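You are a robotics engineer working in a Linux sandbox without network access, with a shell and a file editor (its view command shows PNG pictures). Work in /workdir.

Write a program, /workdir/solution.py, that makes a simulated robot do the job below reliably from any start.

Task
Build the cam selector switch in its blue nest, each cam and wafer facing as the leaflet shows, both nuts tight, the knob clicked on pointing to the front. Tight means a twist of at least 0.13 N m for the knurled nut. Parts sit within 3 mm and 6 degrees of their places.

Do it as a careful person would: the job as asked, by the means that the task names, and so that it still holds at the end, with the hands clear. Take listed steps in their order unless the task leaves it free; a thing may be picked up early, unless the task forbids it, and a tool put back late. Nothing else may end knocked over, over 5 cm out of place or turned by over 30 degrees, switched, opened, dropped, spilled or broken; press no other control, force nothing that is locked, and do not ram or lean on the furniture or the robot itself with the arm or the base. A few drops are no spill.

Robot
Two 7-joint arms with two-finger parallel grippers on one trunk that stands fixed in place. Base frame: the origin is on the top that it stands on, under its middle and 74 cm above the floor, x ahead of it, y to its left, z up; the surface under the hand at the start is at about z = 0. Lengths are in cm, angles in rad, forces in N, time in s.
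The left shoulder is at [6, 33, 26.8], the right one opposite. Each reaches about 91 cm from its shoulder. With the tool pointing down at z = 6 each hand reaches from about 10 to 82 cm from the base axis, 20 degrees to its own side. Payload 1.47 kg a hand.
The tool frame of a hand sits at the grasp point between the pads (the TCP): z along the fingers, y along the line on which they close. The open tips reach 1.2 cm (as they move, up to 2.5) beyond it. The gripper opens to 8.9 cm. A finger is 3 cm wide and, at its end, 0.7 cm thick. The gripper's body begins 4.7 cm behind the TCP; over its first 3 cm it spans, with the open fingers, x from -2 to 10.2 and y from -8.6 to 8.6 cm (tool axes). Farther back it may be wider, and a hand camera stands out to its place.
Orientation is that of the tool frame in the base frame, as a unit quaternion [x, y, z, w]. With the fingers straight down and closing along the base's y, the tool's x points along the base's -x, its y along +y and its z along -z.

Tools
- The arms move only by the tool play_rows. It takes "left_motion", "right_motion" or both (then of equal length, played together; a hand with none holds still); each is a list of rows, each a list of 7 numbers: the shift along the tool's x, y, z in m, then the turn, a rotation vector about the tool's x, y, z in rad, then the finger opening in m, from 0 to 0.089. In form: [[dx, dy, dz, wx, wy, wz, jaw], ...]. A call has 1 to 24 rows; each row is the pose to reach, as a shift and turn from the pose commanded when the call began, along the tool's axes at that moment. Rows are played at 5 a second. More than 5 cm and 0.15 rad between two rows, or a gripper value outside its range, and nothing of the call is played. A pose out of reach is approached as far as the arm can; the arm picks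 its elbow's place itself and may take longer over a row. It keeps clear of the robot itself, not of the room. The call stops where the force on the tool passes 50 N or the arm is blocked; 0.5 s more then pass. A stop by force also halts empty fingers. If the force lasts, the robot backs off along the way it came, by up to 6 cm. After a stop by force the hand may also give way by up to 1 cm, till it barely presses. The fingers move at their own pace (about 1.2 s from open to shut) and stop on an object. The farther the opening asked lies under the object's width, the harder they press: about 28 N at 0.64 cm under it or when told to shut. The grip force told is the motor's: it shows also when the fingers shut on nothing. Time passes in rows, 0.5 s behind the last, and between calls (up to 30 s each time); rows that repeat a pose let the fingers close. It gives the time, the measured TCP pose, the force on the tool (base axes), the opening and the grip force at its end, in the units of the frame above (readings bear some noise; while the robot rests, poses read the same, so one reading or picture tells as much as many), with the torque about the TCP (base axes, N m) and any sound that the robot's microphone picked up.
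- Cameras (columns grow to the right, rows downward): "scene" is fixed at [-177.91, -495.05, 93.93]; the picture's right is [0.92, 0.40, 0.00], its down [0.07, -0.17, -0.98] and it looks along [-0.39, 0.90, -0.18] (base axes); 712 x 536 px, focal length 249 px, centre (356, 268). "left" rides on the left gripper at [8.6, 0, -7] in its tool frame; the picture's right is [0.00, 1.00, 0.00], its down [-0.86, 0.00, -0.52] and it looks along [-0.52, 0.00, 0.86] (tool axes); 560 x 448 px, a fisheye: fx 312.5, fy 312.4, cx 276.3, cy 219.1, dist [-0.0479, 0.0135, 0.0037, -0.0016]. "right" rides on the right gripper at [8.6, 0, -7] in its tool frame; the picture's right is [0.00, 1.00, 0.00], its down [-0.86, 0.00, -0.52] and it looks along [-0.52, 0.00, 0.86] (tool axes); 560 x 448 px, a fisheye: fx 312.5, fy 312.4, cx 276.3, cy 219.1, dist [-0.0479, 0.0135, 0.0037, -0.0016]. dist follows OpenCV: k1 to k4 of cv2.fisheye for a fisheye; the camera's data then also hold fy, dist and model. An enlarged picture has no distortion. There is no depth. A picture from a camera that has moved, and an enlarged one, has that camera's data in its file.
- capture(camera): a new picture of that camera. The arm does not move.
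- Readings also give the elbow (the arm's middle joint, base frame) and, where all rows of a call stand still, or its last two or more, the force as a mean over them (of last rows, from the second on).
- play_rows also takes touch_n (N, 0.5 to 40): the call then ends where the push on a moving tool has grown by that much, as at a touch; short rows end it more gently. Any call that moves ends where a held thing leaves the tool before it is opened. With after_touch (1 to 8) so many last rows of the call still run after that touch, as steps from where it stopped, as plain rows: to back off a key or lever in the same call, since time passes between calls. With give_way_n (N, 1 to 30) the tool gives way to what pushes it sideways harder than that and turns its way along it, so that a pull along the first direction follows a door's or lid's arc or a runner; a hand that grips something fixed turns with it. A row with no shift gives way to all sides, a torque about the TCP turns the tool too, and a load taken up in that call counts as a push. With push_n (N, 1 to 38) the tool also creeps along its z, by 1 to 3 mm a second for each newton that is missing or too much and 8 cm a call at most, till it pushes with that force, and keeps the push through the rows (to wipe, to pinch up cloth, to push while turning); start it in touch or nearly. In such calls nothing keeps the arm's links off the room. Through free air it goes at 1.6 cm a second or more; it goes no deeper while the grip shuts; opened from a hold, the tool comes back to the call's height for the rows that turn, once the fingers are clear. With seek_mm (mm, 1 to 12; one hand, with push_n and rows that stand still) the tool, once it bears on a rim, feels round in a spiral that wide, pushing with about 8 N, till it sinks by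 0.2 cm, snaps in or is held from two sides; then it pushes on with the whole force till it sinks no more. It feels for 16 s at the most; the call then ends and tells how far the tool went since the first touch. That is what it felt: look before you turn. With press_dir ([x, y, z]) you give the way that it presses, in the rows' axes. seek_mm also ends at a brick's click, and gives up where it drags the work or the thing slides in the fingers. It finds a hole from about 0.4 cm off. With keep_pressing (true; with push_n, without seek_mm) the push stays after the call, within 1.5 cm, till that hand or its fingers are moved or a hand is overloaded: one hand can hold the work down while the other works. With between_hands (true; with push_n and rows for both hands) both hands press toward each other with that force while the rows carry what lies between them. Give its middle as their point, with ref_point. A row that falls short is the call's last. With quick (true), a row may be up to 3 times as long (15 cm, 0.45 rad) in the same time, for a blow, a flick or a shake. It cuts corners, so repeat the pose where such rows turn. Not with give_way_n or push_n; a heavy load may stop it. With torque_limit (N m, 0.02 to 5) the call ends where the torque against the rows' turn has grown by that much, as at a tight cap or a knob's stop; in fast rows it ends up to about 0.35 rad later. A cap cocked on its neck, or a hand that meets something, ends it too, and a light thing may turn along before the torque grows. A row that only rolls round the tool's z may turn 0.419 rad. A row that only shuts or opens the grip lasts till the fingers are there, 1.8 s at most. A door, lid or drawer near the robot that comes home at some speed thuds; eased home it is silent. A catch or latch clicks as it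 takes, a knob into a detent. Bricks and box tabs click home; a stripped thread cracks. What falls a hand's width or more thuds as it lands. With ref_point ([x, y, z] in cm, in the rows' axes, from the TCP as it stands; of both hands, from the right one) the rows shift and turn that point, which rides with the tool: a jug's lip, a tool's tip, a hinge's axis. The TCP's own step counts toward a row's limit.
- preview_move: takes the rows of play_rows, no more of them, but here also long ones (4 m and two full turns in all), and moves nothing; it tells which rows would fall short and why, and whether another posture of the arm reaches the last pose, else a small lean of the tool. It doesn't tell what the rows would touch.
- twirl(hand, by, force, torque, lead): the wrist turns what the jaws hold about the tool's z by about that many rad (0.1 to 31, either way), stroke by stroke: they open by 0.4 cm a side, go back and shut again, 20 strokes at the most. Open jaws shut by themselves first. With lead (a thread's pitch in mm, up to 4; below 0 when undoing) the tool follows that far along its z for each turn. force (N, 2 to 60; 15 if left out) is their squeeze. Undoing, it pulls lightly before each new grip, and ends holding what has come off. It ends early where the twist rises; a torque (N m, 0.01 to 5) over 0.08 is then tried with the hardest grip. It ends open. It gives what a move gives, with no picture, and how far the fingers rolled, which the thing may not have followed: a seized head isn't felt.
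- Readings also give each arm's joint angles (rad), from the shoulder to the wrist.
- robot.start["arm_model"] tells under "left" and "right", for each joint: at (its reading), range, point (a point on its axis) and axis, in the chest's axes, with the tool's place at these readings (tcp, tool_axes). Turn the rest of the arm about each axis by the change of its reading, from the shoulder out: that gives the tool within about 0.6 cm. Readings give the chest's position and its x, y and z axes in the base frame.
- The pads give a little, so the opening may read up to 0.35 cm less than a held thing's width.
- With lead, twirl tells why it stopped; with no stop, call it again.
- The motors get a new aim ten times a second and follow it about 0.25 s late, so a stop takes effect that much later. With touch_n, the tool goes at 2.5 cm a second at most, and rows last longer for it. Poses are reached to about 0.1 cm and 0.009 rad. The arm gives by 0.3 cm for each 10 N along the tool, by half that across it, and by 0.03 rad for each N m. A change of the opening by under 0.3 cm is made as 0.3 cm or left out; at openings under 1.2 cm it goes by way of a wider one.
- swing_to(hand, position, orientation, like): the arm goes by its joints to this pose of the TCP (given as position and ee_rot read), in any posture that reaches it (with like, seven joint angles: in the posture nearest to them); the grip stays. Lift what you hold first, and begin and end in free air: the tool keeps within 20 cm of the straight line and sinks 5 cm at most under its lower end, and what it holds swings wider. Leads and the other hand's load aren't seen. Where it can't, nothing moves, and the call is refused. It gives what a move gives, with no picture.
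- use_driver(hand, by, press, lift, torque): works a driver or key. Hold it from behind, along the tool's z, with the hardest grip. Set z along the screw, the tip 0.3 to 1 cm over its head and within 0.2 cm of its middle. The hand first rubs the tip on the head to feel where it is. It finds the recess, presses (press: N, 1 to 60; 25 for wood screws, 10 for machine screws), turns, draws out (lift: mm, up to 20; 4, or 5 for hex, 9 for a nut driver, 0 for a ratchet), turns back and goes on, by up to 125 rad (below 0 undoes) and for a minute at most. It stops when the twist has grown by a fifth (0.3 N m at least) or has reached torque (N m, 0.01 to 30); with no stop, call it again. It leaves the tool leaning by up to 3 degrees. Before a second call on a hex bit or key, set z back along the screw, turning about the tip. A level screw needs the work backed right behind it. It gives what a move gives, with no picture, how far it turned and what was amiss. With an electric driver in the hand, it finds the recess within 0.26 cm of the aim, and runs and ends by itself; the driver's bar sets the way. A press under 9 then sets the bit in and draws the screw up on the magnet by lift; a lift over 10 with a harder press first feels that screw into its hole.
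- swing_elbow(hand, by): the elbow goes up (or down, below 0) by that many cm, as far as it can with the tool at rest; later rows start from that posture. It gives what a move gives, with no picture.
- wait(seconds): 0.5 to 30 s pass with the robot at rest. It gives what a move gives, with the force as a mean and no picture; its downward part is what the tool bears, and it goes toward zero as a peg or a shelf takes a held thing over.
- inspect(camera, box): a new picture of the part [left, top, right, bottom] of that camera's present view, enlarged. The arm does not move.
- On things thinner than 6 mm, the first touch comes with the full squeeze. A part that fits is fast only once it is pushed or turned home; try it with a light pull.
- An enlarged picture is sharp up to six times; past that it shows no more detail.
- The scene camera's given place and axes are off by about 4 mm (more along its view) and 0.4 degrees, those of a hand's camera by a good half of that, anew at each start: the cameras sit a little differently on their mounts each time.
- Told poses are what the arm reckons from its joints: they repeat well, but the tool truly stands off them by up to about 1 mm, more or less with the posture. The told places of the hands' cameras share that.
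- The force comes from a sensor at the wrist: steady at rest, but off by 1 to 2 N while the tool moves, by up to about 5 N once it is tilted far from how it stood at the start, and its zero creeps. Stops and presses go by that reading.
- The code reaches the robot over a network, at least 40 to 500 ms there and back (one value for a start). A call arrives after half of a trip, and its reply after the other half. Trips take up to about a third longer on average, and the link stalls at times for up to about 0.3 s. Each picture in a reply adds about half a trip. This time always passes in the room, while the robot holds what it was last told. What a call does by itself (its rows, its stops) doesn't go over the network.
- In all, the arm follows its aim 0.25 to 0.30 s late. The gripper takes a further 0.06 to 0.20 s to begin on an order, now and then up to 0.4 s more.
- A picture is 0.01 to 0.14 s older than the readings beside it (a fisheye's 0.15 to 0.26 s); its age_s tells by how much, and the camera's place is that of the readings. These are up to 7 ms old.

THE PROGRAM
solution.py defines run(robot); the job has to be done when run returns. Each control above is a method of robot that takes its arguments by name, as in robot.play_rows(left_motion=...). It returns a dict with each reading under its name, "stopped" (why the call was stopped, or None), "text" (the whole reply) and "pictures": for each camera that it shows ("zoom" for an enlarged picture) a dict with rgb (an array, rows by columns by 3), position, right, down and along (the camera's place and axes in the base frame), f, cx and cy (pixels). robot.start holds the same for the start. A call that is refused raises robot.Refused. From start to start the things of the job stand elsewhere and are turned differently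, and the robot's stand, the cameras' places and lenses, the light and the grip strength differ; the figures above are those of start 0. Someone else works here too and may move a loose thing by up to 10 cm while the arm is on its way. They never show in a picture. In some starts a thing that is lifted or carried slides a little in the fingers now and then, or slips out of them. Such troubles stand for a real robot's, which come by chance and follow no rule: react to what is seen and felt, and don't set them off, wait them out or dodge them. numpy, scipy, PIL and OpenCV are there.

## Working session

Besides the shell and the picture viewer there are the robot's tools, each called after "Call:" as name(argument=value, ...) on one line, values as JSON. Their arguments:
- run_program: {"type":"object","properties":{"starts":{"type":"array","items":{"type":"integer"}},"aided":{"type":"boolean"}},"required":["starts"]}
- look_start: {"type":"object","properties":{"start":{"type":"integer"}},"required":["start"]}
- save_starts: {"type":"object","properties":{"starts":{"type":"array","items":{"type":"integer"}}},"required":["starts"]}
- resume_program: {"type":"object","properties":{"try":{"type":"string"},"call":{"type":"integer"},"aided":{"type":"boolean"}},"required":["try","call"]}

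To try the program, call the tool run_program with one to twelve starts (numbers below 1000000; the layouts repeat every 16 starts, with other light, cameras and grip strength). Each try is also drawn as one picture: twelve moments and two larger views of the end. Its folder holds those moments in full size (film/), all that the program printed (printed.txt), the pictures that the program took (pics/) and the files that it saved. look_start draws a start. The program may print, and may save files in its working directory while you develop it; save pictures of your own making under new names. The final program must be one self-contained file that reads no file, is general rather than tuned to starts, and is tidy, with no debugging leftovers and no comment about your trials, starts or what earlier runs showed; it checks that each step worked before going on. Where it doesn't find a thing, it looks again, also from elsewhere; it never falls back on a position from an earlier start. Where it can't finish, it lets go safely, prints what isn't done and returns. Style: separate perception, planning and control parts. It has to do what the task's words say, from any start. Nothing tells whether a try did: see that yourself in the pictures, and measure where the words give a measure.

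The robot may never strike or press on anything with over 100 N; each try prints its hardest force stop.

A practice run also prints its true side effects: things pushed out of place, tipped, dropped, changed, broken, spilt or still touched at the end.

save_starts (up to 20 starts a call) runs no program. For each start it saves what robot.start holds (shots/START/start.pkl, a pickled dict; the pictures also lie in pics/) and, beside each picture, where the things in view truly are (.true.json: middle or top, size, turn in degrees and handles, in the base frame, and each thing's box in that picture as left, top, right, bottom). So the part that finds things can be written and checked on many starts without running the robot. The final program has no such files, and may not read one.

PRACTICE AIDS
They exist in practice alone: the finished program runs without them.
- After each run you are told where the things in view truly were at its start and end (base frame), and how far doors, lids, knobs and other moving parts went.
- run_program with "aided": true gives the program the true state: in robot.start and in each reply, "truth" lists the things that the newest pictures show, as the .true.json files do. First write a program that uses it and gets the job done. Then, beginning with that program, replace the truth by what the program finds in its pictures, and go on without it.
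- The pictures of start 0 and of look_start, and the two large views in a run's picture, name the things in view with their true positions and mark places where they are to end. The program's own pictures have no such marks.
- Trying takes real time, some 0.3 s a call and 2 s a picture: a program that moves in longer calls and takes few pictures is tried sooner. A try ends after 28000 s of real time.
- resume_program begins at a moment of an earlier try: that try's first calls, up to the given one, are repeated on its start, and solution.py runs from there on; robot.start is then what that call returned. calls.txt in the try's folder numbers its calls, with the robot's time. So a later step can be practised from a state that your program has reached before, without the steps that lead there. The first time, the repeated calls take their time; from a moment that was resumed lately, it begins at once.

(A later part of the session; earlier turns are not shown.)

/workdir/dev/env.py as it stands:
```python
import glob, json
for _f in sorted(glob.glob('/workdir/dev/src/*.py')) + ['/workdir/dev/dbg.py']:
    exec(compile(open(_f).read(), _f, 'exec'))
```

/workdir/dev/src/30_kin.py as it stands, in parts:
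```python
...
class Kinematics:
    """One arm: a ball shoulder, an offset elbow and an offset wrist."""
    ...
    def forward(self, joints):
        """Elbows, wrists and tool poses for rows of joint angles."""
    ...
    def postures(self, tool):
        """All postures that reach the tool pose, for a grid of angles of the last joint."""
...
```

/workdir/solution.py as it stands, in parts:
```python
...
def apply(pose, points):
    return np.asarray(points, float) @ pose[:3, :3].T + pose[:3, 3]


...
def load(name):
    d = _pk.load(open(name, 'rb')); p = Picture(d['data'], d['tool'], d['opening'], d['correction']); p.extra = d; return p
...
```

```bash
cd /workdir; for s in 0 6 8 9; do echo == $s; grep -E "PICK|TROUBLE|preview|refused" runs/015_start$s/log.txt | cut -c1-190 | head -42; done
```

```text
== 0
PICK base left [14.785 -2.512 0.005 | yaw -31.28 tilt 0.00 0.00] hold [0.000 0.000 10.067 | yaw 180.00 tilt 0.00 0.00] cost 1.8
PICK red cam right [31.606 -17.868 -0.005 | yaw 25.44 tilt 0.00 0.00] hold [0.000 0.000 2.894 | yaw 150.00 tilt 0.00 0.00] cost 5.5
PICK wafer left [42.112 20.769 -0.164 | yaw -60.70 tilt 0.00 0.00] hold [0.000 0.000 2.683 | yaw 180.00 tilt 0.00 0.00] cost 6.8
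PICK yellow cam right [34.772 -32.261 0.083 | yaw -46.69 tilt 0.00 0.00] hold [0.000 0.000 2.895 | yaw 157.50 tilt 0.00 0.00] cost 3.5
PICK wafer right [15.663 20.251 -0.005 | yaw -84.76 tilt 0.00 0.00] hold [0.454 0.000 2.935 | yaw 0.00 tilt 11.38 0.00] cost 8.6
     swing refused [16.021 16.354 20.000 | yaw -84.76 tilt 1.04 -11.34] [ 0.478  0.023  0.876  2.165  0.061  0.772 -0.35 ]
     swing refused [16.021 16.354 30.000 | yaw -84.76 tilt 1.04 -11.34] [ 0.59  -0.09   0.728  1.961  0.145  1.063 -0.4  ]
     swing refused [16.021 16.354 20.000 | yaw -84.76 tilt 1.04 -11.34] [ 2.439  0.033 -1.096  2.164  0.13   0.776 -0.4  ]
     swing refused [16.021 16.354 30.000 | yaw -84.76 tilt 1.04 -11.34] [ 1.276 -0.067  0.068  1.963  0.077  1.056 -0.35 ]
     swing refused [16.021 16.354 20.000 | yaw -84.76 tilt 1.04 -11.34] [-0.126  0.417  1.577  2.143 -0.496  0.856  0.05 ]
     swing refused [16.021 16.354 20.000 | yaw -84.76 tilt 1.04 -11.34] [-0.363 -0.128  1.685  2.159  0.269  0.795 -0.5  ]
     swing refused [16.021 16.354 30.000 | yaw -84.76 tilt 1.04 -11.34] [ 0.257 -0.135  1.034  1.959  0.213  1.072 -0.45 ]
TROUBLE the right arm did not get to the wafer
PICK wafer left [15.663 20.251 -0.005 | yaw -84.76 tilt 0.00 0.00] hold [0.228 -0.000 2.821 | yaw 180.00 tilt 5.72 -0.00] cost 10.1
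TROUBLE the left arm did not get to the wafer
PICK wafer left [15.663 20.251 -0.005 | yaw -84.76 tilt 0.00 0.00] hold [0.228 0.000 2.821 | yaw 0.00 tilt 5.72 0.00] cost 14.5
TROUBLE the left arm did not get to the wafer
PICK wafer right [15.663 20.251 -0.005 | yaw -84.76 tilt 0.00 0.00] hold [0.454 0.000 2.735 | yaw 0.00 tilt 11.38 0.00] cost 14.6
     swing refused [16.024 16.314 20.000 | yaw -84.76 tilt 1.04 -11.34] [ 0.428  0.023  0.926  2.166  0.061  0.772 -0.35 ]
     swing refused [16.024 16.314 20.000 | yaw -84.76 tilt 1.04 -11.34] [ 2.468  0.032 -1.125  2.165  0.13   0.776 -0.4  ]
     swing refused [16.024 16.314 20.000 | yaw -84.76 tilt 1.04 -11.34] [ 2.468  0.032 -1.125  2.165  0.13   0.776 -0.4  ]
     swing refused [16.024 16.314 20.000 | yaw -84.76 tilt 1.04 -11.34] [-0.673 -0.032  2.017  2.165  0.13   0.776 -0.4  ]
     swing refused [16.024 16.314 20.000 | yaw -84.76 tilt 1.04 -11.34] [-0.673 -0.032  2.017  2.165  0.13   0.776 -0.4  ]
     swing refused [16.024 16.314 20.000 | yaw -84.76 tilt 1.04 -11.34] [-0.116  0.54   1.608  2.13  -0.642  0.918  0.15 ]
TROUBLE the right arm did not get to the wafer
PICK wafer right [15.663 20.251 -0.005 | yaw -84.76 tilt 0.00 0.00] hold [0.454 -0.000 2.935 | yaw 180.00 tilt 11.38 -0.00] cost 18.4
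PICK blue cam right [19.305 -31.671 -0.021 | yaw -84.05 tilt 0.00 0.00] hold [0.336 0.490 3.117 | yaw -90.00 tilt 0.00 11.38] cost 16.1
TROUBLE the right arm did not get to the blue cam
PICK blue cam left [19.305 -31.671 -0.021 | yaw -84.05 tilt 0.00 0.00] hold [0.336 0.490 3.117 | yaw -90.00 tilt 0.00 11.38] cost 19.1
PICK wafer left [25.806 41.857 -0.106 | yaw -140.01 tilt 0.00 0.00] hold [0.000 0.000 2.683 | yaw 180.00 tilt 0.00 0.00] cost 6.5
TROUBLE the left arm did not get to the wafer
PICK wafer left [25.806 41.857 -0.106 | yaw -140.01 tilt 0.00 0.00] hold [-0.228 0.000 2.821 | yaw 0.00 tilt -5.72 0.00] cost 11.4
PICK green cam right [30.835 -26.331 -0.103 | yaw -165.12 tilt 0.00 0.00] hold [0.000 0.000 2.895 | yaw -22.50 tilt 0.00 0.00] cost 4.2
PICK wafer left [45.227 40.263 -0.033 | yaw -108.60 tilt 0.00 0.00] hold [0.000 0.000 2.683 | yaw 0.00 tilt 0.00 0.00] cost 3.1
PICK plate left [29.934 13.324 0.498 | yaw -0.49 tilt -1.13 -1.88] hold [0.000 0.000 2.681 | yaw 0.00 tilt 0.00 0.00] cost 4.8
PICK nut left [21.484 -12.876 -0.083 | yaw 0.00 tilt 0.00 0.00] hold [0.000 0.000 2.850 | yaw 90.00 tilt 0.00 0.00] cost 2.7
PICK nut right [44.286 -19.515 0.049 | yaw 0.00 tilt 0.00 0.00] hold [-0.000 0.000 2.850 | yaw -120.00 tilt 0.00 0.00] cost 2.9
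PICK knob right [25.231 -43.324 0.021 | yaw 45.00 tilt 0.00 0.00] hold [0.000 0.000 3.035 | yaw -90.00 tilt 0.00 0.00] cost 5.3
     preview right hand would fall short: row 1 (row 1: the arm would meet the robot's body; short by 4.0 cm and 0.0 rad; another posture of the arm reaches the last pose)
TROUBLE the right arm did not get to the knob
PICK knob right [25.231 -43.324 0.021 | yaw 45.00 tilt 0.00 0.00] hold [-0.000 -0.484 3.284 | yaw 90.00 tilt -0.00 -11.38] cost 9.2
== 6
PICK base left [27.327 6.099 0.121 | yaw -99.01 tilt 0.00 0.00] hold [0.000 0.000 10.067 | yaw 0.00 tilt 0.00 0.00] cost 2.3
PICK red cam left [8.610 -24.822 0.010 | yaw -54.15 tilt 0.00 0.00] hold [-0.694 0.400 3.108 | yaw -30.00 tilt -23.79 13.73] cost 17.3
     swing refused [27.959 -23.002 20.000 | yaw -84.23 tilt -2.86 27.44] [1.074 0.199 0.11  2.069 0.299 0.407 2.6  ]
     swing refused [27.959 -23.002 30.000 | yaw -84.23 tilt -2.86 27.44] [ 1.493  0.09  -0.343  1.913  0.284  0.68   2.65 ]
     swing refused [27.959 -23.002 20.000 | yaw -84.23 tilt -2.86 27.44] [ 1.862  0.266 -0.714  2.038  0.666  0.492  2.35 ]
     swing refused [27.959 -23.002 30.000 | yaw -84.23 tilt -2.86 27.44] [ 1.493  0.09  -0.343  1.913  0.284  0.68   2.65 ]
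     swing refused [27.959 -23.002 20.000 | yaw -84.23 tilt -2.86 27.44] [-0.977 -0.399  2.072  2.01   0.912  0.602  2.2  ]
     swing refused [27.959 -23.002 30.000 | yaw -84.23 tilt -2.86 27.44] [-0.82  -0.252  1.884  1.89   0.596  0.762  2.45 ]
     swing refused [27.959 -23.002 30.000 | yaw -84.23 tilt -2.86 27.44] [0.288 0.133 0.91  1.92  0.061 0.658 2.8  ]
PICK red cam right [29.025 -41.079 -0.051 | yaw -94.68 tilt 0.00 0.00] hold [0.000 0.000 2.894 | yaw 30.00 tilt 0.00 0.00] cost 6.6
TROUBLE the red cam is no longer where it was
PICK red cam left [26.699 -32.058 -0.039 | yaw -101.04 tilt 0.00 0.00] hold [0.000 0.000 2.894 | yaw -150.00 tilt 0.00 0.00] cost 7.6
PICK wafer left [26.788 20.524 -0.015 | yaw -94.29 tilt 0.00 0.00] hold [0.228 -0.000 2.621 | yaw 180.00 tilt 5.72 -0.00] cost 7.6
PICK yellow cam right [33.199 -27.337 -0.087 | yaw -72.99 tilt 0.00 0.00] hold [-0.000 0.000 2.895 | yaw -157.50 tilt 0.00 0.00] cost 3.6
TROUBLE the yellow cam needs another grasp
TROUBLE the yellow cam is out of reach
TROUBLE the yellow cam is out of reach
TROUBLE the yellow cam is out of reach
TROUBLE the yellow cam is out of reach
TROUBLE the yellow cam is out of reach
TROUBLE the yellow cam is out of reach
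TROUBLE the yellow cam is out of reach
== 8
     swing refused [25.436 -18.058 19.000 | yaw -160.75 tilt 0.00 0.00] [ 0.974  0.295  0.262  1.787 -0.086  1.072  1.6  ]
PICK base right [10.086 -18.085 0.056 | yaw 16.68 tilt 0.00 0.00] hold [0.490 0.000 10.316 | yaw 0.00 tilt 11.38 0.00] cost 9.2
PICK red cam right [16.549 -38.643 0.102 | yaw -53.00 tilt 0.00 0.00] hold [0.336 0.931 2.917 | yaw 90.00 tilt 0.00 11.38] cost 24.1
TROUBLE the right arm did not get to the red cam
PICK red cam right [16.549 -38.643 0.102 | yaw -53.00 tilt 0.00 0.00] hold [0.336 0.931 2.917 | yaw -90.00 tilt 0.00 11.38] cost 28.8
TROUBLE the right arm did not get to the red cam
PICK red cam right [16.549 -38.643 0.102 | yaw -53.00 tilt 0.00 0.00] hold [0.336 1.372 2.917 | yaw 90.00 tilt 0.00 11.38] cost 33.2
TROUBLE the right arm did not get to the red cam
PICK red cam right [16.549 -38.643 0.102 | yaw -53.00 tilt 0.00 0.00] hold [0.336 1.372 2.917 | yaw -90.00 tilt 0.00 11.38] cost 38.1
TROUBLE the right arm did not get to the red cam
PICK red cam left [16.549 -38.643 0.102 | yaw -53.00 tilt 0.00 0.00] hold [0.336 0.788 3.085 | yaw -90.00 tilt 0.00 27.47] cost 20.3
     preview left hand would fall short: row 1 (row 1: the arm would meet the robot's body; short by 4.0 cm and 0.0 rad; no clear posture reaches the last pose from here)
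     preview left hand would fall short: row 1 (row 1: the arm would meet the robot's body; short by 4.2 cm and 0.0 rad; no clear posture reaches the last pose from here)
     preview left hand would fall short: row 1 (row 1: the arm would meet the other arm; short by 5.2 cm and 0.0 rad; no clear posture reaches the last pose from here)
     preview left hand would fall short: row 1 (row 1: the arm would meet the other arm; short by 5.4 cm and 0.0 rad; no clear posture reaches the last pose from here)
TROUBLE the left arm did not get to the red cam
PICK red cam left [16.549 -38.643 0.102 | yaw -53.00 tilt 0.00 0.00] hold [0.336 0.393 3.085 | yaw -90.00 tilt 0.00 27.47] cost 24.6
     preview left hand would fall short: row 1 (row 1: the arm would meet the robot's body; short by 4.9 cm and 0.0 rad; no clear posture reaches the last pose from here)
     preview left hand would fall short: row 1 (row 1: the arm would meet the other arm; short by 6.0 cm and 0.0 rad; no clear posture reaches the last pose from here)
     preview left hand would fall short: row 1 (row 1: the arm would meet the other arm; short by 5.2 cm and 0.0 rad; no clear posture reaches the last pose from here)
     preview left hand would fall short: row 1 (row 1: the arm would meet the robot's body; short by 4.9 cm and 0.0 rad; no clear posture reaches the last pose from here)
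TROUBLE the left arm did not get to the red cam
PICK red cam right [16.549 -38.643 0.102 | yaw -53.00 tilt 0.00 0.00] hold [0.429 0.248 2.942 | yaw -150.00 tilt 9.86 5.69] cost 28.2
TROUBLE the right arm did not get to the red cam
PICK red cam left [16.549 -38.643 0.102 | yaw -53.00 tilt 0.00 0.00] hold [0.336 0.547 3.057 | yaw -90.00 tilt 0.00 22.31] cost 30.6
     preview left hand would fall short: row 1 (row 1: the arm would meet the other arm; short by 6.7 cm and 0.0 rad; no clear posture reaches the last pose from here)
     preview left hand would fall short: row 1 (row 1: the arm would meet the robot's body; short by 5.4 cm and 0.0 rad; no clear posture reaches the last pose from here)
     preview left hand would fall short: row 1 (row 1: the arm would meet the robot's body; short by 5.4 cm and 0.0 rad; no clear posture reaches the last pose from here)
     preview left hand would fall short: row 1 (row 1: the arm would meet the other arm; short by 9.4 cm and 0.0 rad; no clear posture reaches the last pose from here)
TROUBLE the left arm did not get to the red cam
== 9
PICK base left [11.369 -8.260 -0.060 | yaw 171.75 tilt 0.00 0.00] hold [0.000 0.000 10.067 | yaw 0.00 tilt 0.00 0.00] cost 2.0
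TROUBLE the base slipped out of the fingers
PICK base left [11.122 -9.186 -0.002 | yaw 172.43 tilt 0.00 0.00] hold [0.000 0.000 10.067 | yaw 0.00 tilt 0.00 0.00] cost 1.8
PICK red cam right [12.718 -19.507 0.005 | yaw -67.17 tilt 0.00 0.00] hold [0.336 0.246 3.006 | yaw 90.00 tilt 0.00 5.72] cost 15.0
TROUBLE the right arm did not get to the red cam
PICK red cam left [12.718 -19.507 0.005 | yaw -67.17 tilt 0.00 0.00] hold [0.336 0.490 3.117 | yaw -90.00 tilt 0.00 11.38] cost 17.1
PICK wafer left [18.589 23.641 -0.060 | yaw -99.88 tilt 0.00 0.00] hold [0.454 -0.000 2.935 | yaw 180.00 tilt 11.38 -0.00] cost 12.3
     swing refused [30.503 -3.463 20.000 | yaw 89.89 tilt -0.14 -11.54] [ 1.145  0.062 -0.116  2.027 -0.105  1.228 -0.5  ]
     swing refused [30.503 -3.463 30.000 | yaw 89.89 tilt -0.14 -11.54] [ 2.367  0.039 -1.352  1.801 -0.071  1.504 -0.55 ]
     swing refused [30.503 -3.463 20.000 | yaw 89.89 tilt -0.14 -11.54] [ 0.314  0.082  0.736  2.025 -0.166  1.236 -0.45 ]
     swing refused [30.503 -3.463 30.000 | yaw 89.89 tilt -0.14 -11.54] [ 2.367  0.039 -1.352  1.801 -0.071  1.504 -0.55 ]
     swing refused [30.503 -3.463 20.000 | yaw 89.89 tilt -0.14 -11.54] [ 1.862  0.092 -0.854  2.028 -0.044  1.224 -0.55 ]
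     swing refused [30.503 -3.463 30.000 | yaw 89.89 tilt -0.14 -11.54] [ 2.367  0.039 -1.352  1.801 -0.071  1.504 -0.55 ]
     swing refused [30.503 -3.463 20.000 | yaw 89.89 tilt -0.14 -11.54] [-0.302  0.389  1.476  2.005 -0.476  1.334 -0.2  ]
     swing refused [30.503 -3.463 30.000 | yaw 89.89 tilt -0.14 -11.54] [ 2.367  0.039 -1.352  1.801 -0.071  1.504 -0.55 ]
TROUBLE the left arm did not get to the nest
PICK wafer left [28.992 24.003 -0.010 | yaw -144.91 tilt -0.16 0.04] hold [-0.228 0.000 2.621 | yaw 0.00 tilt -5.72 0.00] cost 8.1
     swing refused [30.505 -2.732 20.000 | yaw -89.96 tilt 0.02 5.38] [ 0.286  0.463  0.899  1.685  2.785 -1.093 -0.3  ]
     swing refused [30.505 -2.732 20.000 | yaw -89.96 tilt 0.02 5.38] [ 0.286  0.463  0.899  1.685  2.785 -1.093 -0.3  ]
TROUBLE the left arm did not get to the nest
PICK wafer left [30.553 23.979 -0.028 | yaw -144.78 tilt 0.23 0.01] hold [-0.228 0.000 2.621 | yaw 180.00 tilt -5.72 0.00] cost 7.7
TROUBLE the wafer is no longer where it was
PICK wafer left [23.348 28.541 -0.034 | yaw -142.42 tilt 0.00 0.00] hold [0.000 0.000 2.483 | yaw 180.00 tilt 0.00 0.00] cost 9.5
TROUBLE the left arm did not get to the nest
PICK wafer left [29.016 23.993 -0.002 | yaw -142.41 tilt -0.02 -0.06] hold [-0.454 0.000 2.935 | yaw 0.00 tilt -11.38 0.00] cost 8.1
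TROUBLE the left arm did not get to the wafer
PICK wafer right [29.016 23.993 -0.002 | yaw -142.41 tilt -0.02 -0.06] hold [0.000 0.000 2.483 | yaw 0.00 tilt 0.00 0.00] cost 8.7
     swing refused [29.010 23.973 20.000 | yaw -142.41 tilt -0.02 -0.06] [ 1.14   0.519  0.063  1.417 -0.033  1.205  0.55 ]
     swing refused [29.010 23.973 20.000 | yaw -142.41 tilt -0.02 -0.06] [ 0.626  0.657  0.801  1.398 -0.476  1.283  0.8  ]
     swing refused [29.010 23.973 20.000 | yaw -142.41 tilt -0.02 -0.06] [ 0.626  0.657  0.801  1.398 -0.476  1.283  0.8  ]
     swing refused [29.010 23.973 20.000 | yaw -142.41 tilt -0.02 -0.06] [ 1.684  0.621 -0.698  1.404  0.404  1.261  0.3  ]
     swing refused [29.010 23.973 20.000 | yaw -142.41 tilt -0.02 -0.06] [ 1.684  0.621 -0.698  1.404  0.404  1.261  0.3  ]
     swing refused [29.010 23.973 20.000 | yaw -142.41 tilt -0.02 -0.06] [-1.377 -0.669  2.311  1.397  0.497  1.29   0.25 ]
     swing refused [29.010 23.973 20.000 | yaw -142.41 tilt -0.02 -0.06] [-1.377 -0.669  2.311  1.397  0.497  1.29   0.25 ]
TROUBLE the right arm did not get to the wafer
PICK wafer right [29.016 23.993 -0.002 | yaw -142.41 tilt -0.02 -0.06] hold [0.000 0.000 2.683 | yaw 0.00 tilt 0.00 0.00] cost 12.1
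     swing refused [29.010 23.973 20.000 | yaw -142.41 tilt -0.02 -0.06] [ 1.021  0.528  0.222  1.416 -0.119  1.21   0.6  ]
     swing refused [29.010 23.973 20.000 | yaw -142.41 tilt -0.02 -0.06] [ 1.021  0.528  0.222  1.416 -0.119  1.21   0.6  ]
     swing refused [29.010 23.973 20.000 | yaw -142.41 tilt -0.02 -0.06] [ 0.555  0.713  0.929  1.391 -0.572  1.318  0.85 ]
     swing refused [29.010 23.973 20.000 | yaw -142.41 tilt -0.02 -0.06] [ 0.555  0.713  0.929  1.391 -0.572  1.318  0.85 ]
     swing refused [29.010 23.973 20.000 | yaw -142.41 tilt -0.02 -0.06] [ 1.592  0.582 -0.559  1.409  0.313  1.239  0.35 ]
     swing refused [29.010 23.973 20.000 | yaw -142.41 tilt -0.02 -0.06] [ 1.592  0.582 -0.559  1.409  0.313  1.239  0.35 ]
```

```bash
cd /workdir; grep -n "pillar.pkl" -B45 runs/013_start0/solution.py | sed -n 1,60p | cut -c1-200; cat > /tmp/fitb.py <<'EOF'
exec(open('/workdir/dev/env.py').read())
start=_pk.load(open('/workdir/shots/0/start.pkl','rb'))
K={h:Kinematics(start,h) for h in ('left','right')}
d=_pk.load(open('/workdir/runs/013_start0/pillar.pkl','rb'))
S=K['right'].shoulder
def rz(p): return '(%4.1f %4.1f)'%(np.linalg.norm(p[:2]-S[:2]),p[2])
print('hand az lean rel rmin | j5 | camera palm+ palm- h16 h24 W')
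for h,az,lean,rel,r,pose,j in d:
    P=K[h].postures(pose)
    if not len(P): print('none'); continue
    q=P[np.linalg.norm(P-j,axis=1).argmin()]
    e,w,t=K[h].forward(q)
    print(h[0],az,'%5.2f %5.2f %5.2f'%(lean,rel,r),'j5 %5.2f'%q[4],*[rz(apply(pose,p)) for p in [(8.6,0,-7),(0,4,-7),(0,-4,-7),(0,0,-16),(0,0,-24.7)]],rz(w[0]))
EOF
python3 /tmp/fitb.py
```

```text
898-        pts, px, n = edge_samples(pic, shape, pose, others)
899-        for u in px:
900-            cv2.circle(im, tuple(((u + 0.5) * scale * 16 - 8).round().astype(int)), 14, [(255, 0, 255), (0, 255, 255), (255, 255, 0)][k % 3], -1, cv2.LINE_AA, 4)
901-    return im
902-def tile(ims, cols, path):
903-    h = max(i.shape[0] for i in ims); w = max(i.shape[1] for i in ims)
904-    W = np.zeros((h * ((len(ims) + cols - 1) // cols), w * cols, 3), np.uint8)
905-    for k, i in enumerate(ims): W[k // cols * h:k // cols * h + i.shape[0], k % cols * w:k % cols * w + i.shape[1]] = i
906-    cv2.imwrite(path, W)
907-def show(pose):
908-    return '[%.3f %.3f %.3f | yaw %.2f tilt %.2f %.2f]' % (*pose[:3, 3], np.degrees(yaw_of(pose)), np.degrees(pose[0, 2]), np.degrees(pose[1, 2]))
909-LOG = open('log.txt', 'w')
910-def log(*a): print(*a, file=LOG, flush=True)
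911-def goto(arm, tools):
912-    for c, q in arm.kinematics.site_postures(tools, arm.joints):
913-        if arm.swing(tools[0], q):
914-            return True
915-    log('cannot go', arm.hand, tools[0][:3,3]); return False
916-def run(robot):
917-    arms = {h: Arm(robot, h) for h in ('left', 'right')}
918-    def park(a):
919-        s = 1 if a.hand == 'left' else -1
920-        goto(a, [level(18, 60 * s, 30, np.pi + s * 1.1) @ DOWN])
921-    for a in arms.values():
922-        if a.tool[2, 3] < 29: a.move(raised(a.aim, 30 - a.tool[2, 3]))
923-        a.set_jaw(3.3)
924-        park(a)
925-    seen = set(); data = []
926-    for h, a in arms.items():
927-        for az in (1.2, 0.3):
928-            def pose(r, lean, rel):
929-                # rel = 0: camera away from the pillar; the tool's back leans toward its own +x by lean
930-                return level(6, -33, 0, az) @ level(r, 0, 0.5, rel + np.pi) @ DOWN @ frame(rotation=rot_y(-lean)) @ level(z=-2.5)
931-            for lean, rel in [(0, 0), (0, .8), (0, 1.57), (0, 2.4), (0, 3.14), (0, -.8), (0, -1.57), (.2, 0), (.35, 0), (.5, 0), (.65, 0), (.35, .5), (.35, -.5), (.5, .5), (.5, -.5), (.5, 1.0), (.
932-                if not goto(a, [raised(pose(22, lean, rel), 17), pose(22, lean, rel), pose(11, lean, rel)]):
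933-                    if not goto(a, [raised(pose(22, lean, rel), 17), pose(22, lean, rel)]): continue
934-                lo, hi = 5.0, 21.0
935-                for k in range(6):
936-                    r = (lo + hi) / 2
937-                    text = robot.preview_move(**a._motion([untwist(inverse(a.aim) @ g) for g in (pose(22, lean, rel), pose(r, lean, rel))]))['text']
938-                    if 'every row is in reach' in text: hi = r
939-                    else: lo = r; why = text
940-                log(h, az, lean, rel, 'r %.2f' % hi, a.joints.round(2), '|', why[:330].replace('\n', ' '))
941-                data.append((h, az, lean, rel, hi, pose(hi, lean, rel), a.joints))
942-        park(a)
943:    _pk.dump(data, open('pillar.pkl', 'wb'))
hand az lean rel rmin | j5 | camera palm+ palm- h16 h24 W
l 1.2  0.00  0.00 17.50 j5  0.80 (26.1 10.0) (17.9 10.0) (17.9 10.0) (17.5 19.0) (17.5 27.7) (22.3 27.7)
l 1.2  0.00  0.80 17.50 j5 -0.80 (24.3 10.0) (20.5 10.0) (14.9 10.0) (17.5 19.0) (17.5 27.7) (25.1 27.7)
l 1.2  0.00  1.57 17.50 j5 -0.61 (19.5 10.0) (21.5 10.0) (13.5 10.0) (17.5 19.0) (17.5 27.7) (25.1 27.7)
l 1.2  0.00  2.40 17.50 j5 -0.71 (12.6 10.0) (20.4 10.0) (15.1 10.0) (17.5 19.0) (17.5 27.7) (25.1 27.7)
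l 1.2  0.00 -0.80 17.50 j5 -0.51 (24.3 10.0) (14.9 10.0) (20.5 10.0) (17.5 19.0) (17.5 27.7) (25.0 27.7)
l 1.2  0.00 -1.57 17.50 j5 -0.62 (19.5 10.0) (13.5 10.0) (21.5 10.0) (17.5 19.0) (17.5 27.7) (25.1 27.7)
l 1.2  0.20  0.00 11.50 j5 -0.01 (21.8  8.1) (14.0  9.8) (14.0  9.8) (15.2 18.6) (16.9 27.2) (23.7 25.8)
l 1.2  0.35  0.00  8.00 j5  0.29 (19.3  6.5) (11.9  9.4) (11.9  9.4) (14.3 17.9) (17.3 26.1) (23.1 24.1)
l 1.2  0.50  0.00  7.50 j5  0.73 (19.6  4.7) (12.7  8.8) (12.7  8.8) (16.4 16.7) (20.5 24.4) (24.0 23.0)
l 1.2  0.65  0.00  7.00 j5  1.72 (19.6  2.9) (13.3  8.1) (13.4  8.1) (18.2 15.2) (23.4 22.2) (21.2 24.6)
l 1.2  0.35  0.50 13.50 j5  2.35 (24.1  6.5) (18.4  9.4) (15.3  9.4) (19.3 17.9) (22.1 26.1) (16.0 27.9)
l 1.2  0.35 -0.50  8.75 j5  0.13 (19.5  6.5) (10.9  9.4) (13.7  9.4) (14.6 17.9) (17.5 26.1) (22.6 25.1)
l 1.2  0.50  0.50  7.50 j5  0.54 (19.0  4.7) (13.5  8.8) (11.1  8.8) (15.9 16.7) (19.9 24.4) (25.9 20.9)
l 1.2  0.50 -0.50  8.50 j5  0.63 (20.0  4.7) (12.0  8.8) (14.5  8.8) (16.8 16.7) (20.9 24.4) (23.2 24.6)
l 1.2  0.50  1.00 21.00 j5 -0.33 (29.4  4.7) (26.9  8.8) (21.0  8.8) (26.8 16.7) (30.1 24.4) (36.9 22.4)
l 1.2  0.50 -1.00  9.75 j5  0.58 (19.2  4.7) (10.7  8.8) (15.7  8.8) (16.3 16.7) (20.0 24.4) (21.4 26.0)
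l 1.2 -0.35  3.14 12.75 j5  0.42 ( 7.9 12.4) (16.5  9.4) (16.5  9.4) (19.1 17.9) (22.1 26.1) (27.2 24.4)
l 1.2 -0.60  3.14  9.00 j5  0.78 ( 7.3 13.2) (14.9  8.3) (14.9  8.3) (19.4 15.8) (24.3 22.9) (26.5 22.2)
l 0.3  0.00  0.00 17.25 j5 -0.07 (25.8 10.0) (17.7 10.0) (17.7 10.0) (17.2 19.0) (17.2 27.7) (19.4 27.7)
l 0.3  0.00  0.80 17.25 j5 -0.07 (24.0 10.0) (20.3 10.0) (14.6 10.0) (17.2 19.0) (17.2 27.7) (19.4 27.7)
l 0.3  0.00  1.57 17.00 j5 -1.01 (19.0 10.0) (21.0 10.0) (13.0 10.0) (17.0 19.0) (17.0 27.7) (21.9 27.7)
l 0.3  0.00  2.40 17.25 j5 -0.40 (12.3 10.0) (20.2 10.0) (14.8 10.0) (17.2 19.0) (17.2 27.7) (20.6 27.7)
l 0.3  0.00 -0.80 17.25 j5 -0.25 (24.0 10.0) (14.6 10.0) (20.3 10.0) (17.2 19.0) (17.2 27.7) (20.0 27.7)
l 0.3  0.00 -1.57 17.25 j5 -0.20 (19.3 10.0) (13.2 10.0) (21.2 10.0) (17.2 19.0) (17.2 27.7) (19.8 27.7)
l 0.3  0.20  0.00 12.00 j5  0.09 (22.3  8.1) (14.4  9.8) (14.4  9.8) (15.7 18.6) (17.4 27.2) (18.8 27.2)
l 0.3  0.35  0.00  9.00 j5  0.23 (20.3  6.5) (12.9  9.4) (12.9  9.4) (15.3 17.9) (18.3 26.1) (19.0 26.3)
l 0.3  0.50  0.00  8.25 j5  0.50 (20.3  4.7) (13.4  8.8) (13.4  8.8) (17.1 16.7) (21.3 24.4) (20.5 25.5)
l 0.3  0.65  0.00  7.75 j5  0.58 (20.3  2.9) (14.1  8.1) (14.1  8.1) (18.9 15.2) (24.2 22.2) (22.8 24.0)
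l 0.3  0.35  0.50  9.50 j5  0.42 (20.2  6.5) (14.4  9.4) (11.6  9.4) (15.4 17.9) (18.2 26.1) (19.5 25.4)
l 0.3  0.35 -0.50 10.00 j5  0.34 (20.7  6.5) (12.1  9.4) (14.9  9.4) (15.9 17.9) (18.7 26.1) (17.7 27.5)
l 0.3  0.50  0.50  9.00 j5  0.84 (20.4  4.7) (15.0  8.8) (12.4  8.8) (17.3 16.7) (21.4 24.4) (20.4 24.8)
l 0.3  0.50  1.00 10.00 j5  0.71 (19.4  4.7) (15.9  8.8) (10.9  8.8) (16.6 16.7) (20.3 24.4) (21.2 22.8)
l 0.3 -0.35  3.14 13.50 j5  0.31 ( 8.7 12.4) (17.2  9.4) (17.2  9.4) (19.8 17.9) (22.8 26.1) (22.4 26.6)
l 0.3 -0.60  3.14  9.75 j5  0.59 ( 8.0 13.2) (15.6  8.3) (15.6  8.3) (20.2 15.8) (25.1 22.9) (23.5 24.7)
r 1.2  0.00  0.00 15.75 j5 -1.85 (24.3 10.0) (16.2 10.0) (16.2 10.0) (15.7 19.0) (15.7 27.7) (17.3 27.7)
r 1.2  0.00  0.80 15.50 j5 -1.86 (22.3 10.0) (18.6 10.0) (12.9 10.0) (15.5 19.0) (15.5 27.7) (17.1 27.7)
r 1.2  0.00  1.57 15.50 j5 -1.89 (17.7 10.0) (19.5 10.0) (11.5 10.0) (15.5 19.0) (15.5 27.7) (17.2 27.7)
r 1.2  0.00  2.40 15.50 j5 -3.00 (10.8 10.0) (18.4 10.0) (13.1 10.0) (15.5 19.0) (15.5 27.7) (23.0 27.7)
r 1.2  0.00  3.14 17.00 j5 -2.99 ( 8.4 10.0) (17.5 10.0) (17.4 10.0) (17.0 19.0) (17.0 27.7) (24.5 27.7)
r 1.2  0.00 -0.80 15.50 j5 -2.99 (22.3 10.0) (12.9 10.0) (18.6 10.0) (15.5 19.0) (15.5 27.7) (23.0 27.7)
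r 1.2  0.00 -1.57 15.50 j5 -3.01 (17.7 10.0) (11.5 10.0) (19.5 10.0) (15.5 19.0) (15.5 27.7) (23.0 27.7)
r 1.2  0.20  0.00 11.50 j5 -2.64 (21.8  8.1) (14.0  9.8) (14.0  9.8) (15.2 18.6) (16.9 27.2) (23.1 26.0)
r 1.2  0.35  0.00  7.75 j5 -2.57 (19.1  6.5) (11.7  9.4) (11.7  9.4) (14.1 17.9) (17.1 26.1) (22.7 24.2)
r 1.2  0.50  0.00  7.75 j5  0.57 (19.8  4.7) (12.9  8.8) (12.9  8.8) (16.6 16.7) (20.8 24.4) (14.9 27.7)
r 1.2  0.65  0.00  7.00 j5  0.26 (19.6  2.9) (13.3  8.1) (13.4  8.1) (18.2 15.2) (23.4 22.2) (17.6 26.6)
r 1.2  0.35  0.50  8.25 j5 -2.53 (19.0  6.5) (13.2  9.4) (10.5  9.4) (14.1 17.9) (17.0 26.1) (22.5 24.8)
r 1.2  0.35 -0.50  8.75 j5 -2.34 (19.5  6.5) (10.9  9.4) (13.7  9.4) (14.6 17.9) (17.5 26.1) (21.8 24.3)
r 1.2  0.50  0.50  7.50 j5 -2.55 (19.0  4.7) (13.5  8.8) (11.1  8.8) (15.9 16.7) (19.9 24.4) (25.3 22.4)
r 1.2  0.50 -0.50  8.50 j5  0.45 (20.0  4.7) (12.0  8.8) (14.5  8.8) (16.8 16.7) (20.9 24.4) (14.7 28.0)
r 1.2  0.50  1.00 21.00 j5 -2.41 (29.4  4.7) (26.9  8.8) (21.0  8.8) (26.8 16.7) (30.1 24.4) (35.5 24.1)
r 1.2  0.50 -1.00 10.00 j5  0.87 (19.4  4.7) (10.9  8.8) (15.9  8.8) (16.6 16.7) (20.3 24.4) (15.2 28.0)
r 1.2 -0.35  3.14 12.50 j5  2.52 ( 7.7 12.4) (16.3  9.4) (16.2  9.4) (18.8 17.9) (21.8 26.1) (27.3 24.2)
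r 1.2 -0.60  3.14  9.25 j5 -0.56 ( 7.5 13.2) (15.1  8.3) (15.1  8.3) (19.7 15.8) (24.6 22.9) (19.2 26.8)
r 0.3  0.00  0.00 16.25 j5  2.48 (24.8 10.0) (16.7 10.0) (16.7 10.0) (16.2 19.0) (16.2 27.7) (21.8 27.7)
r 0.3  0.00  0.80 19.25 j5  1.98 (26.0 10.0) (22.3 10.0) (16.6 10.0) (19.2 19.0) (19.2 27.7) (21.9 27.7)
r 0.3  0.00  1.57 15.00 j5  2.98 (17.3 10.0) (19.0 10.0) (11.0 10.0) (15.0 19.0) (15.0 27.7) (22.5 27.7)
r 0.3  0.00  2.40 13.00 j5  2.83 ( 8.8 10.0) (16.0 10.0) (10.7 10.0) (13.0 19.0) (13.0 27.7) (20.1 27.7)
r 0.3  0.00  3.14 17.75 j5  2.99 ( 9.1 10.0) (18.2 10.0) (18.2 10.0) (17.7 19.0) (17.7 27.7) (25.2 27.7)
r 0.3  0.00 -0.80 12.50 j5  2.95 (19.5 10.0) (10.0 10.0) (15.6 10.0) (12.5 19.0) (12.5 27.7) (19.9 27.7)
r 0.3  0.00 -1.57 15.00 j5  2.98 (17.3 10.0) (11.0 10.0) (19.0 10.0) (15.0 19.0) (15.0 27.7) (22.5 27.7)
r 0.3  0.20  0.00 11.75 j5  2.56 (22.1  8.1) (14.2  9.8) (14.2  9.8) (15.4 18.6) (17.1 27.2) (23.0 26.1)
r 0.3  0.35  0.00  8.75 j5  2.56 (20.1  6.5) (12.6  9.4) (12.6  9.4) (15.1 17.9) (18.1 26.1) (23.7 24.2)
r 0.3  0.50  0.00  8.25 j5  2.54 (20.3  4.7) (13.4  8.8) (13.4  8.8) (17.1 16.7) (21.3 24.4) (26.5 21.8)
r 0.3  0.65  0.00  8.00 j5  0.19 (20.6  2.9) (14.3  8.1) (14.3  8.1) (19.2 15.2) (24.4 22.2) (18.5 26.7)
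r 0.3  0.35  0.50  9.50 j5 -2.53 (20.2  6.5) (14.4  9.4) (11.6  9.4) (15.4 17.9) (18.2 26.1) (23.8 24.8)
r 0.3  0.35 -0.50  9.75 j5 -2.31 (20.4  6.5) (11.8  9.4) (14.6  9.4) (15.6 17.9) (18.5 26.1) (22.6 24.3)
r 0.3  0.50  0.50  9.00 j5 -2.51 (20.4  4.7) (15.0  8.8) (12.4  8.8) (17.3 16.7) (21.4 24.4) (26.6 22.5)
r 0.3  0.50 -0.50  9.50 j5  0.65 (20.9  4.7) (12.9  8.8) (15.5  8.8) (17.8 16.7) (21.8 24.4) (16.2 27.9)
r 0.3  0.50  1.00 10.00 j5 -0.73 (19.4  4.7) (15.9  8.8) (10.9  8.8) (16.6 16.7) (20.3 24.4) (14.7 28.0)
r 0.3  0.50 -1.00 10.25 j5  0.67 (19.6  4.7) (11.1  8.8) (16.2  8.8) (16.8 16.7) (20.5 24.4) (14.7 28.0)
r 0.3 -0.35  3.14 13.50 j5  2.51 ( 8.7 12.4) (17.2  9.4) (17.2  9.4) (19.8 17.9) (22.8 26.1) (28.3 24.2)
r 0.3 -0.60  3.14 10.00 j5 -0.61 ( 8.3 13.2) (15.9  8.3) (15.9  8.3) (20.4 15.8) (25.3 22.9) (20.1 26.7)
```

```bash
cd /workdir; grep -n -B8 -A3 "slipped" runs/015_start9/log.txt | cut -c1-250; nproc; free -g | head -2
```

```text
100-     l t 127.2 [11.380 -8.150 24.010 | yaw 154.71 tilt -0.09 0.14] miss [ 0.005 -0.036 -0.01 ] F [-0.3 -0.3 -0.1] gap 8.9  
101-     l t 128.0 [11.380 -8.150 23.970 | yaw 154.82 tilt -0.11 0.02] miss [ 0.005 -0.036  0.03 ] F [-0.3 -0.6 -0.2] gap 8.9  
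102-     swing [ 0.877 -0.218  0.526  2.206  0.121  1.128 -1.1  ] off 0.02
103-     l t 131.1 [11.370 -8.170 24.010 | yaw 40.13 tilt 0.11 0.04] miss [-0.014  0.001 -0.01 ] F [-0.3 -0.4 -0.3] gap 8.9  
104-     l t 131.9 [11.370 -8.170 24.020 | yaw 40.24 tilt 0.11 0.04] miss [-0.014  0.001 -0.02 ] F [-0.3 -0.5 -0.4] gap 8.9  
105-   candidate base 0.82 0.97 [11.122 -9.186 -0.002 | yaw 172.43 tilt 0.00 0.00]
106-   candidate red cam 0.71 0.96 [12.718 -19.507 0.005 | yaw -67.17 tilt 0.00 0.00]
107-   candidate blue cam 0.84 0.98 [21.718 -22.164 -0.035 | yaw -138.90 tilt 0.00 0.00]
108:TROUBLE the base slipped out of the fingers
109-PICK base left [11.122 -9.186 -0.002 | yaw 172.43 tilt 0.00 0.00] hold [0.000 0.000 10.067 | yaw 0.00 tilt 0.00 0.00] cost 1.8
110-     swing [ 0.88  -0.137  0.552  2.252  0.085  1.008  1.25 ] off 0.03
111-     l t 136.5 [11.150 -9.200 20.020 | yaw 172.32 tilt 0.23 -0.02] miss [ 0.029  0.01  -0.02 ] F [ 0.2 -0.3 -0.4] gap 8.9  
2
               total        used        free      shared  buff/cache   available
Mem:               3           0           3           0           0           3
```

```bash
cd /workdir; sed -n 86,100p runs/015_start9/log.txt | cut -c1-260; awk '/PICK knob/{c++} c>=2' runs/015_start0/log.txt | cut -c1-200 | grep -v "^left_\|^right_\|^chest" | head -50
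```

```text
PICK base left [11.369 -8.260 -0.060 | yaw 171.75 tilt 0.00 0.00] hold [0.000 0.000 10.067 | yaw 0.00 tilt 0.00 0.00] cost 2.0
     l t 110.3 [30.460 -2.910 20.000 | yaw 27.66 tilt -0.03 0.11] miss [0.043 0.069 0.   ] F [ 0.2 -0.5  0.2] gap 8.9  
     swing [ 0.803 -0.179  0.613  2.282  0.121  1.01   1.2  ] off 0.02
     l t 114.3 [11.410 -8.290 19.980 | yaw 171.74 tilt -0.22 0.13] miss [0.044 0.024 0.02 ] F [ 0.3 -0.5 -0.3] gap 8.9  
     l t 116.0 [11.340 -8.290 13.520 | yaw 171.74 tilt 0.10 -0.24] miss [-0.025  0.034 -0.012] F [-0.3 -0.2  0.1] gap 1.95  
  lying [11.379 -8.232 0.028 | yaw 171.39 tilt 0.00 0.00] share 0.94
     snap s001_pick
     l t 117.0 [11.350 -8.270 12.650 | yaw 171.28 tilt -0.01 -0.11] miss [-0.023  0.042 -0.055] F [-0.2  0.  -0.2] gap 1.95  
     l t 119.4 [11.410 -8.200 10.050 | yaw 171.17 tilt -0.02 -0.23] miss [ 0.026 -0.037  0.045] F [-0.2 -0.2 -0.3] gap 1.95  
     l t 121.2 [11.400 -8.220 10.160 | yaw 171.17 tilt -0.02 -0.23] miss [ 0.019 -0.015 -0.065] F [-0.1 -0.1  0.2] gap 0.61  
     l t 122.4 [11.360 -8.250 11.630 | yaw 171.17 tilt -0.02 -0.23] miss [-0.016  0.02  -0.035] F [-0.4 -0.6 -1.8] gap 0.61  
     l t 123.6 [11.360 -8.180 20.030 | yaw 171.17 tilt -0.01 -0.11] miss [-0.027 -0.049 -0.03 ] F [ 0.3 -0.7  0.1] gap 0.0 stopped in row 3 (left hand): the held thing left the tool; the commanded pose is now the measured one 
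     l t 126.0 [11.390 -8.190 20.040 | yaw 171.17 tilt -0.02 -0.23] miss [ 0.031  0.005 -0.01 ] F [ 0.1 -0.4 -0.1] gap 8.9  
     swing [ 0.877 -0.218  0.526  2.206  0.121  1.128  0.9  ] off 0.01
     l t 127.2 [11.380 -8.150 24.010 | yaw 154.71 tilt -0.09 0.14] miss [ 0.005 -0.036 -0.01 ] F [-0.3 -0.3 -0.1] gap 8.9  
PICK knob right [25.231 -43.324 0.021 | yaw 45.00 tilt 0.00 0.00] hold [-0.000 -0.484 3.284 | yaw 90.00 tilt -0.00 -11.38] cost 9.2
     swing [-0.785 -0.571  0.188  2.603  0.136  1.303  0.1  ] off 0.03
     r t 936.2 [27.980 -46.100 20.070 | yaw 134.96 tilt 8.05 -8.27] miss [ 0.024  0.019 -0.076] F [ 1.2 -0.8 -0.8] gap 8.87  
     r t 938.4 [26.110 -44.170 6.790 | yaw 134.86 tilt 7.96 -7.88] miss [ 0.029 -0.023 -0.062] F [ 1.1 -1.  -1.2] gap 4.49  
  lying [25.185 -43.507 0.051 | yaw 48.13 tilt 0.00 0.00] share 0.98
     snap s041_pick
     r t 939.6 [25.930 -44.120 5.800 | yaw 138.07 tilt 8.58 -7.56] miss [-0.019 -0.04  -0.011] F [ 1.4 -0.5 -1. ] gap 4.49  
     r t 942.0 [25.550 -43.830 3.390 | yaw 138.07 tilt 8.58 -7.56] miss [-0.007 -0.003 -0.054] F [ 1.  -1.  -0.5] gap 4.49  
     r t 943.8 [25.540 -43.820 3.380 | yaw 138.07 tilt 8.48 -7.52] miss [-0.019 -0.003 -0.042] F [ 1.  -0.9 -0.3] gap 3.6  
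     r t 945.1 [25.560 -43.850 4.850 | yaw 138.07 tilt 8.48 -7.52] miss [ 0.021  0.006 -0.019] F [ 1.  -0.7 -1.2] gap 3.6  
     r t 946.9 [27.800 -45.960 20.070 | yaw 138.07 tilt 8.58 -7.56] miss [ 0.012  0.082 -0.074] F [ 0.9 -1.2 -0.8] gap 3.6  
     swing [ 0.787 -0.343  0.175  2.502 -0.134  0.863 -2.1  ] off 0.02
     r t 950.1 [30.090 -3.000 20.010 | yaw -0.46 tilt -11.63 -0.07] miss [ 0.009  0.021 -0.012] F [ 1.  -1.1 -1.1] gap 3.55  
     r t 951.7 [30.100 -3.090 16.330 | yaw -0.12 tilt -11.51 -0.22] miss [-0.01  -0.069 -0.057] F [ 1.2 -0.8 -0.9] gap 3.55  
  held share 0.96 change [-0.005  0.137 -0.077  0.015 -0.004  0.154] dev [0.02  0.004 0.014 0.003 0.003 0.004]
  anchor [30.511 -2.958 1.235 | yaw -90.12 tilt -0.01 -0.15] share 1.00 dev [0.073 0.009 0.068 0.005 0.005 0.019]
     snap s042_over
     r t 953.4 [29.980 -2.960 16.380 | yaw -8.87 tilt -10.29 1.60] miss [-0.037 -0.037 -0.025] F [ 1.1 -1.2 -0.9] gap 3.55  
  held share 0.97 change [ 0.009  0.032 -0.02   0.001 -0.002  0.001] dev [0.019 0.005 0.015 0.003 0.003 0.004]
  anchor [30.506 -2.968 1.246 | yaw -90.06 tilt -0.00 -0.14] share 0.96 dev [0.084 0.016 0.07  0.005 0.005 0.017]
     snap s043_over
     r t 954.5 [29.920 -2.980 15.400 | yaw -8.98 tilt -10.33 1.04] miss [-0.011 -0.055 -0.018] F [ 1.3 -0.8 -1.1] gap 3.55  
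     r t 959.6 [29.970 -2.900 13.570 | yaw -8.98 tilt -10.33 1.04] miss [-0.147  0.037 -0.553] F [ 1.  -0.8 -0.7] gap 3.55 stopped in row 22 (right hand): the force on the tool changed by as much as w
  knob left 0.27
     r t 962.8 [30.110 -2.850 13.570 | yaw -8.98 tilt -10.55 1.17] miss [-0.128  0.071  0.024] F [-4.2 -5.6 14.2] gap 3.55  
  knob left 0.27 clock: 962.8
right joints allow a turn about the tool's z of: [5.76, -1.222]
     r t 966.0 [30.100 -2.900 13.330 | yaw -9.11 tilt -10.77 1.32] miss [-0.083  0.018  0.259] F [-7.1 -9.3 23.1] gap 3.52  
  knob left 0.03 clock: 966.0
right joints allow a turn about the tool's z of: [5.76, -1.222]
heard: snap
     r t 969.2 [30.360 -2.910 12.420 | yaw -8.98 tilt -10.56 1.06] miss [-0.172  0.039  1.201] F [-10.7 -14.9  34.9] gap 3.52  
  knob left -0.88 clock: 969.2
right joints allow a turn about the tool's z of: [5.76, -1.222]
     r t 971.6 [30.340 -2.950 12.450 | yaw -8.98 tilt -10.57 0.94] miss [ 0.008 -0.042 -0.032] F [ 0.8 -1.1 -0.3] gap 3.96  
     r t 972.8 [30.470 -2.980 14.810 | yaw -8.98 tilt -10.57 0.94] miss [ 0.18  -0.069  1.604] F [ 0.9 -0.8 -1. ] gap 3.96  
     r t 974.8 [30.470 -2.980 14.800 | yaw -8.98 tilt -10.57 0.94] miss [ 0.002 -0.     0.01 ] F [ 1.  -0.6 -1. ] gap 8.87  
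  seated share 0.96 [-0.02   0.07   0.179  0.003 -0.004  0.027]
     snap s044_seat
     r t 976.0 [29.420 -2.920 20.060 | yaw -8.98 tilt -10.44 1.05] miss [ 0.059 -0.038 -0.073] F [ 1.5 -0.9 -1. ] gap 8.87  
     swing [-0.135 -0.812  0.516  2.276  0.366  1.606  0.25 ] off 0.02
     r t 979.4 [28.100 -15.030 34.060 | yaw 180.00 tilt 0.00 0.00] miss [ 0.1   0.03 -0.06] F [ 1.6 -0.4 -0.9] gap 8.87  
     swing [-0.927 -0.097 -0.488  1.928 -0.047  1.299  0.   ] off 0.05
     r t 981.3 [11.800 -78.080 29.920 | yaw 99.66 tilt -0.24 -0.10] miss [0.045 0.211 0.08 ] F [ 1.2 -1.2 -0.5] gap 8.87  
```

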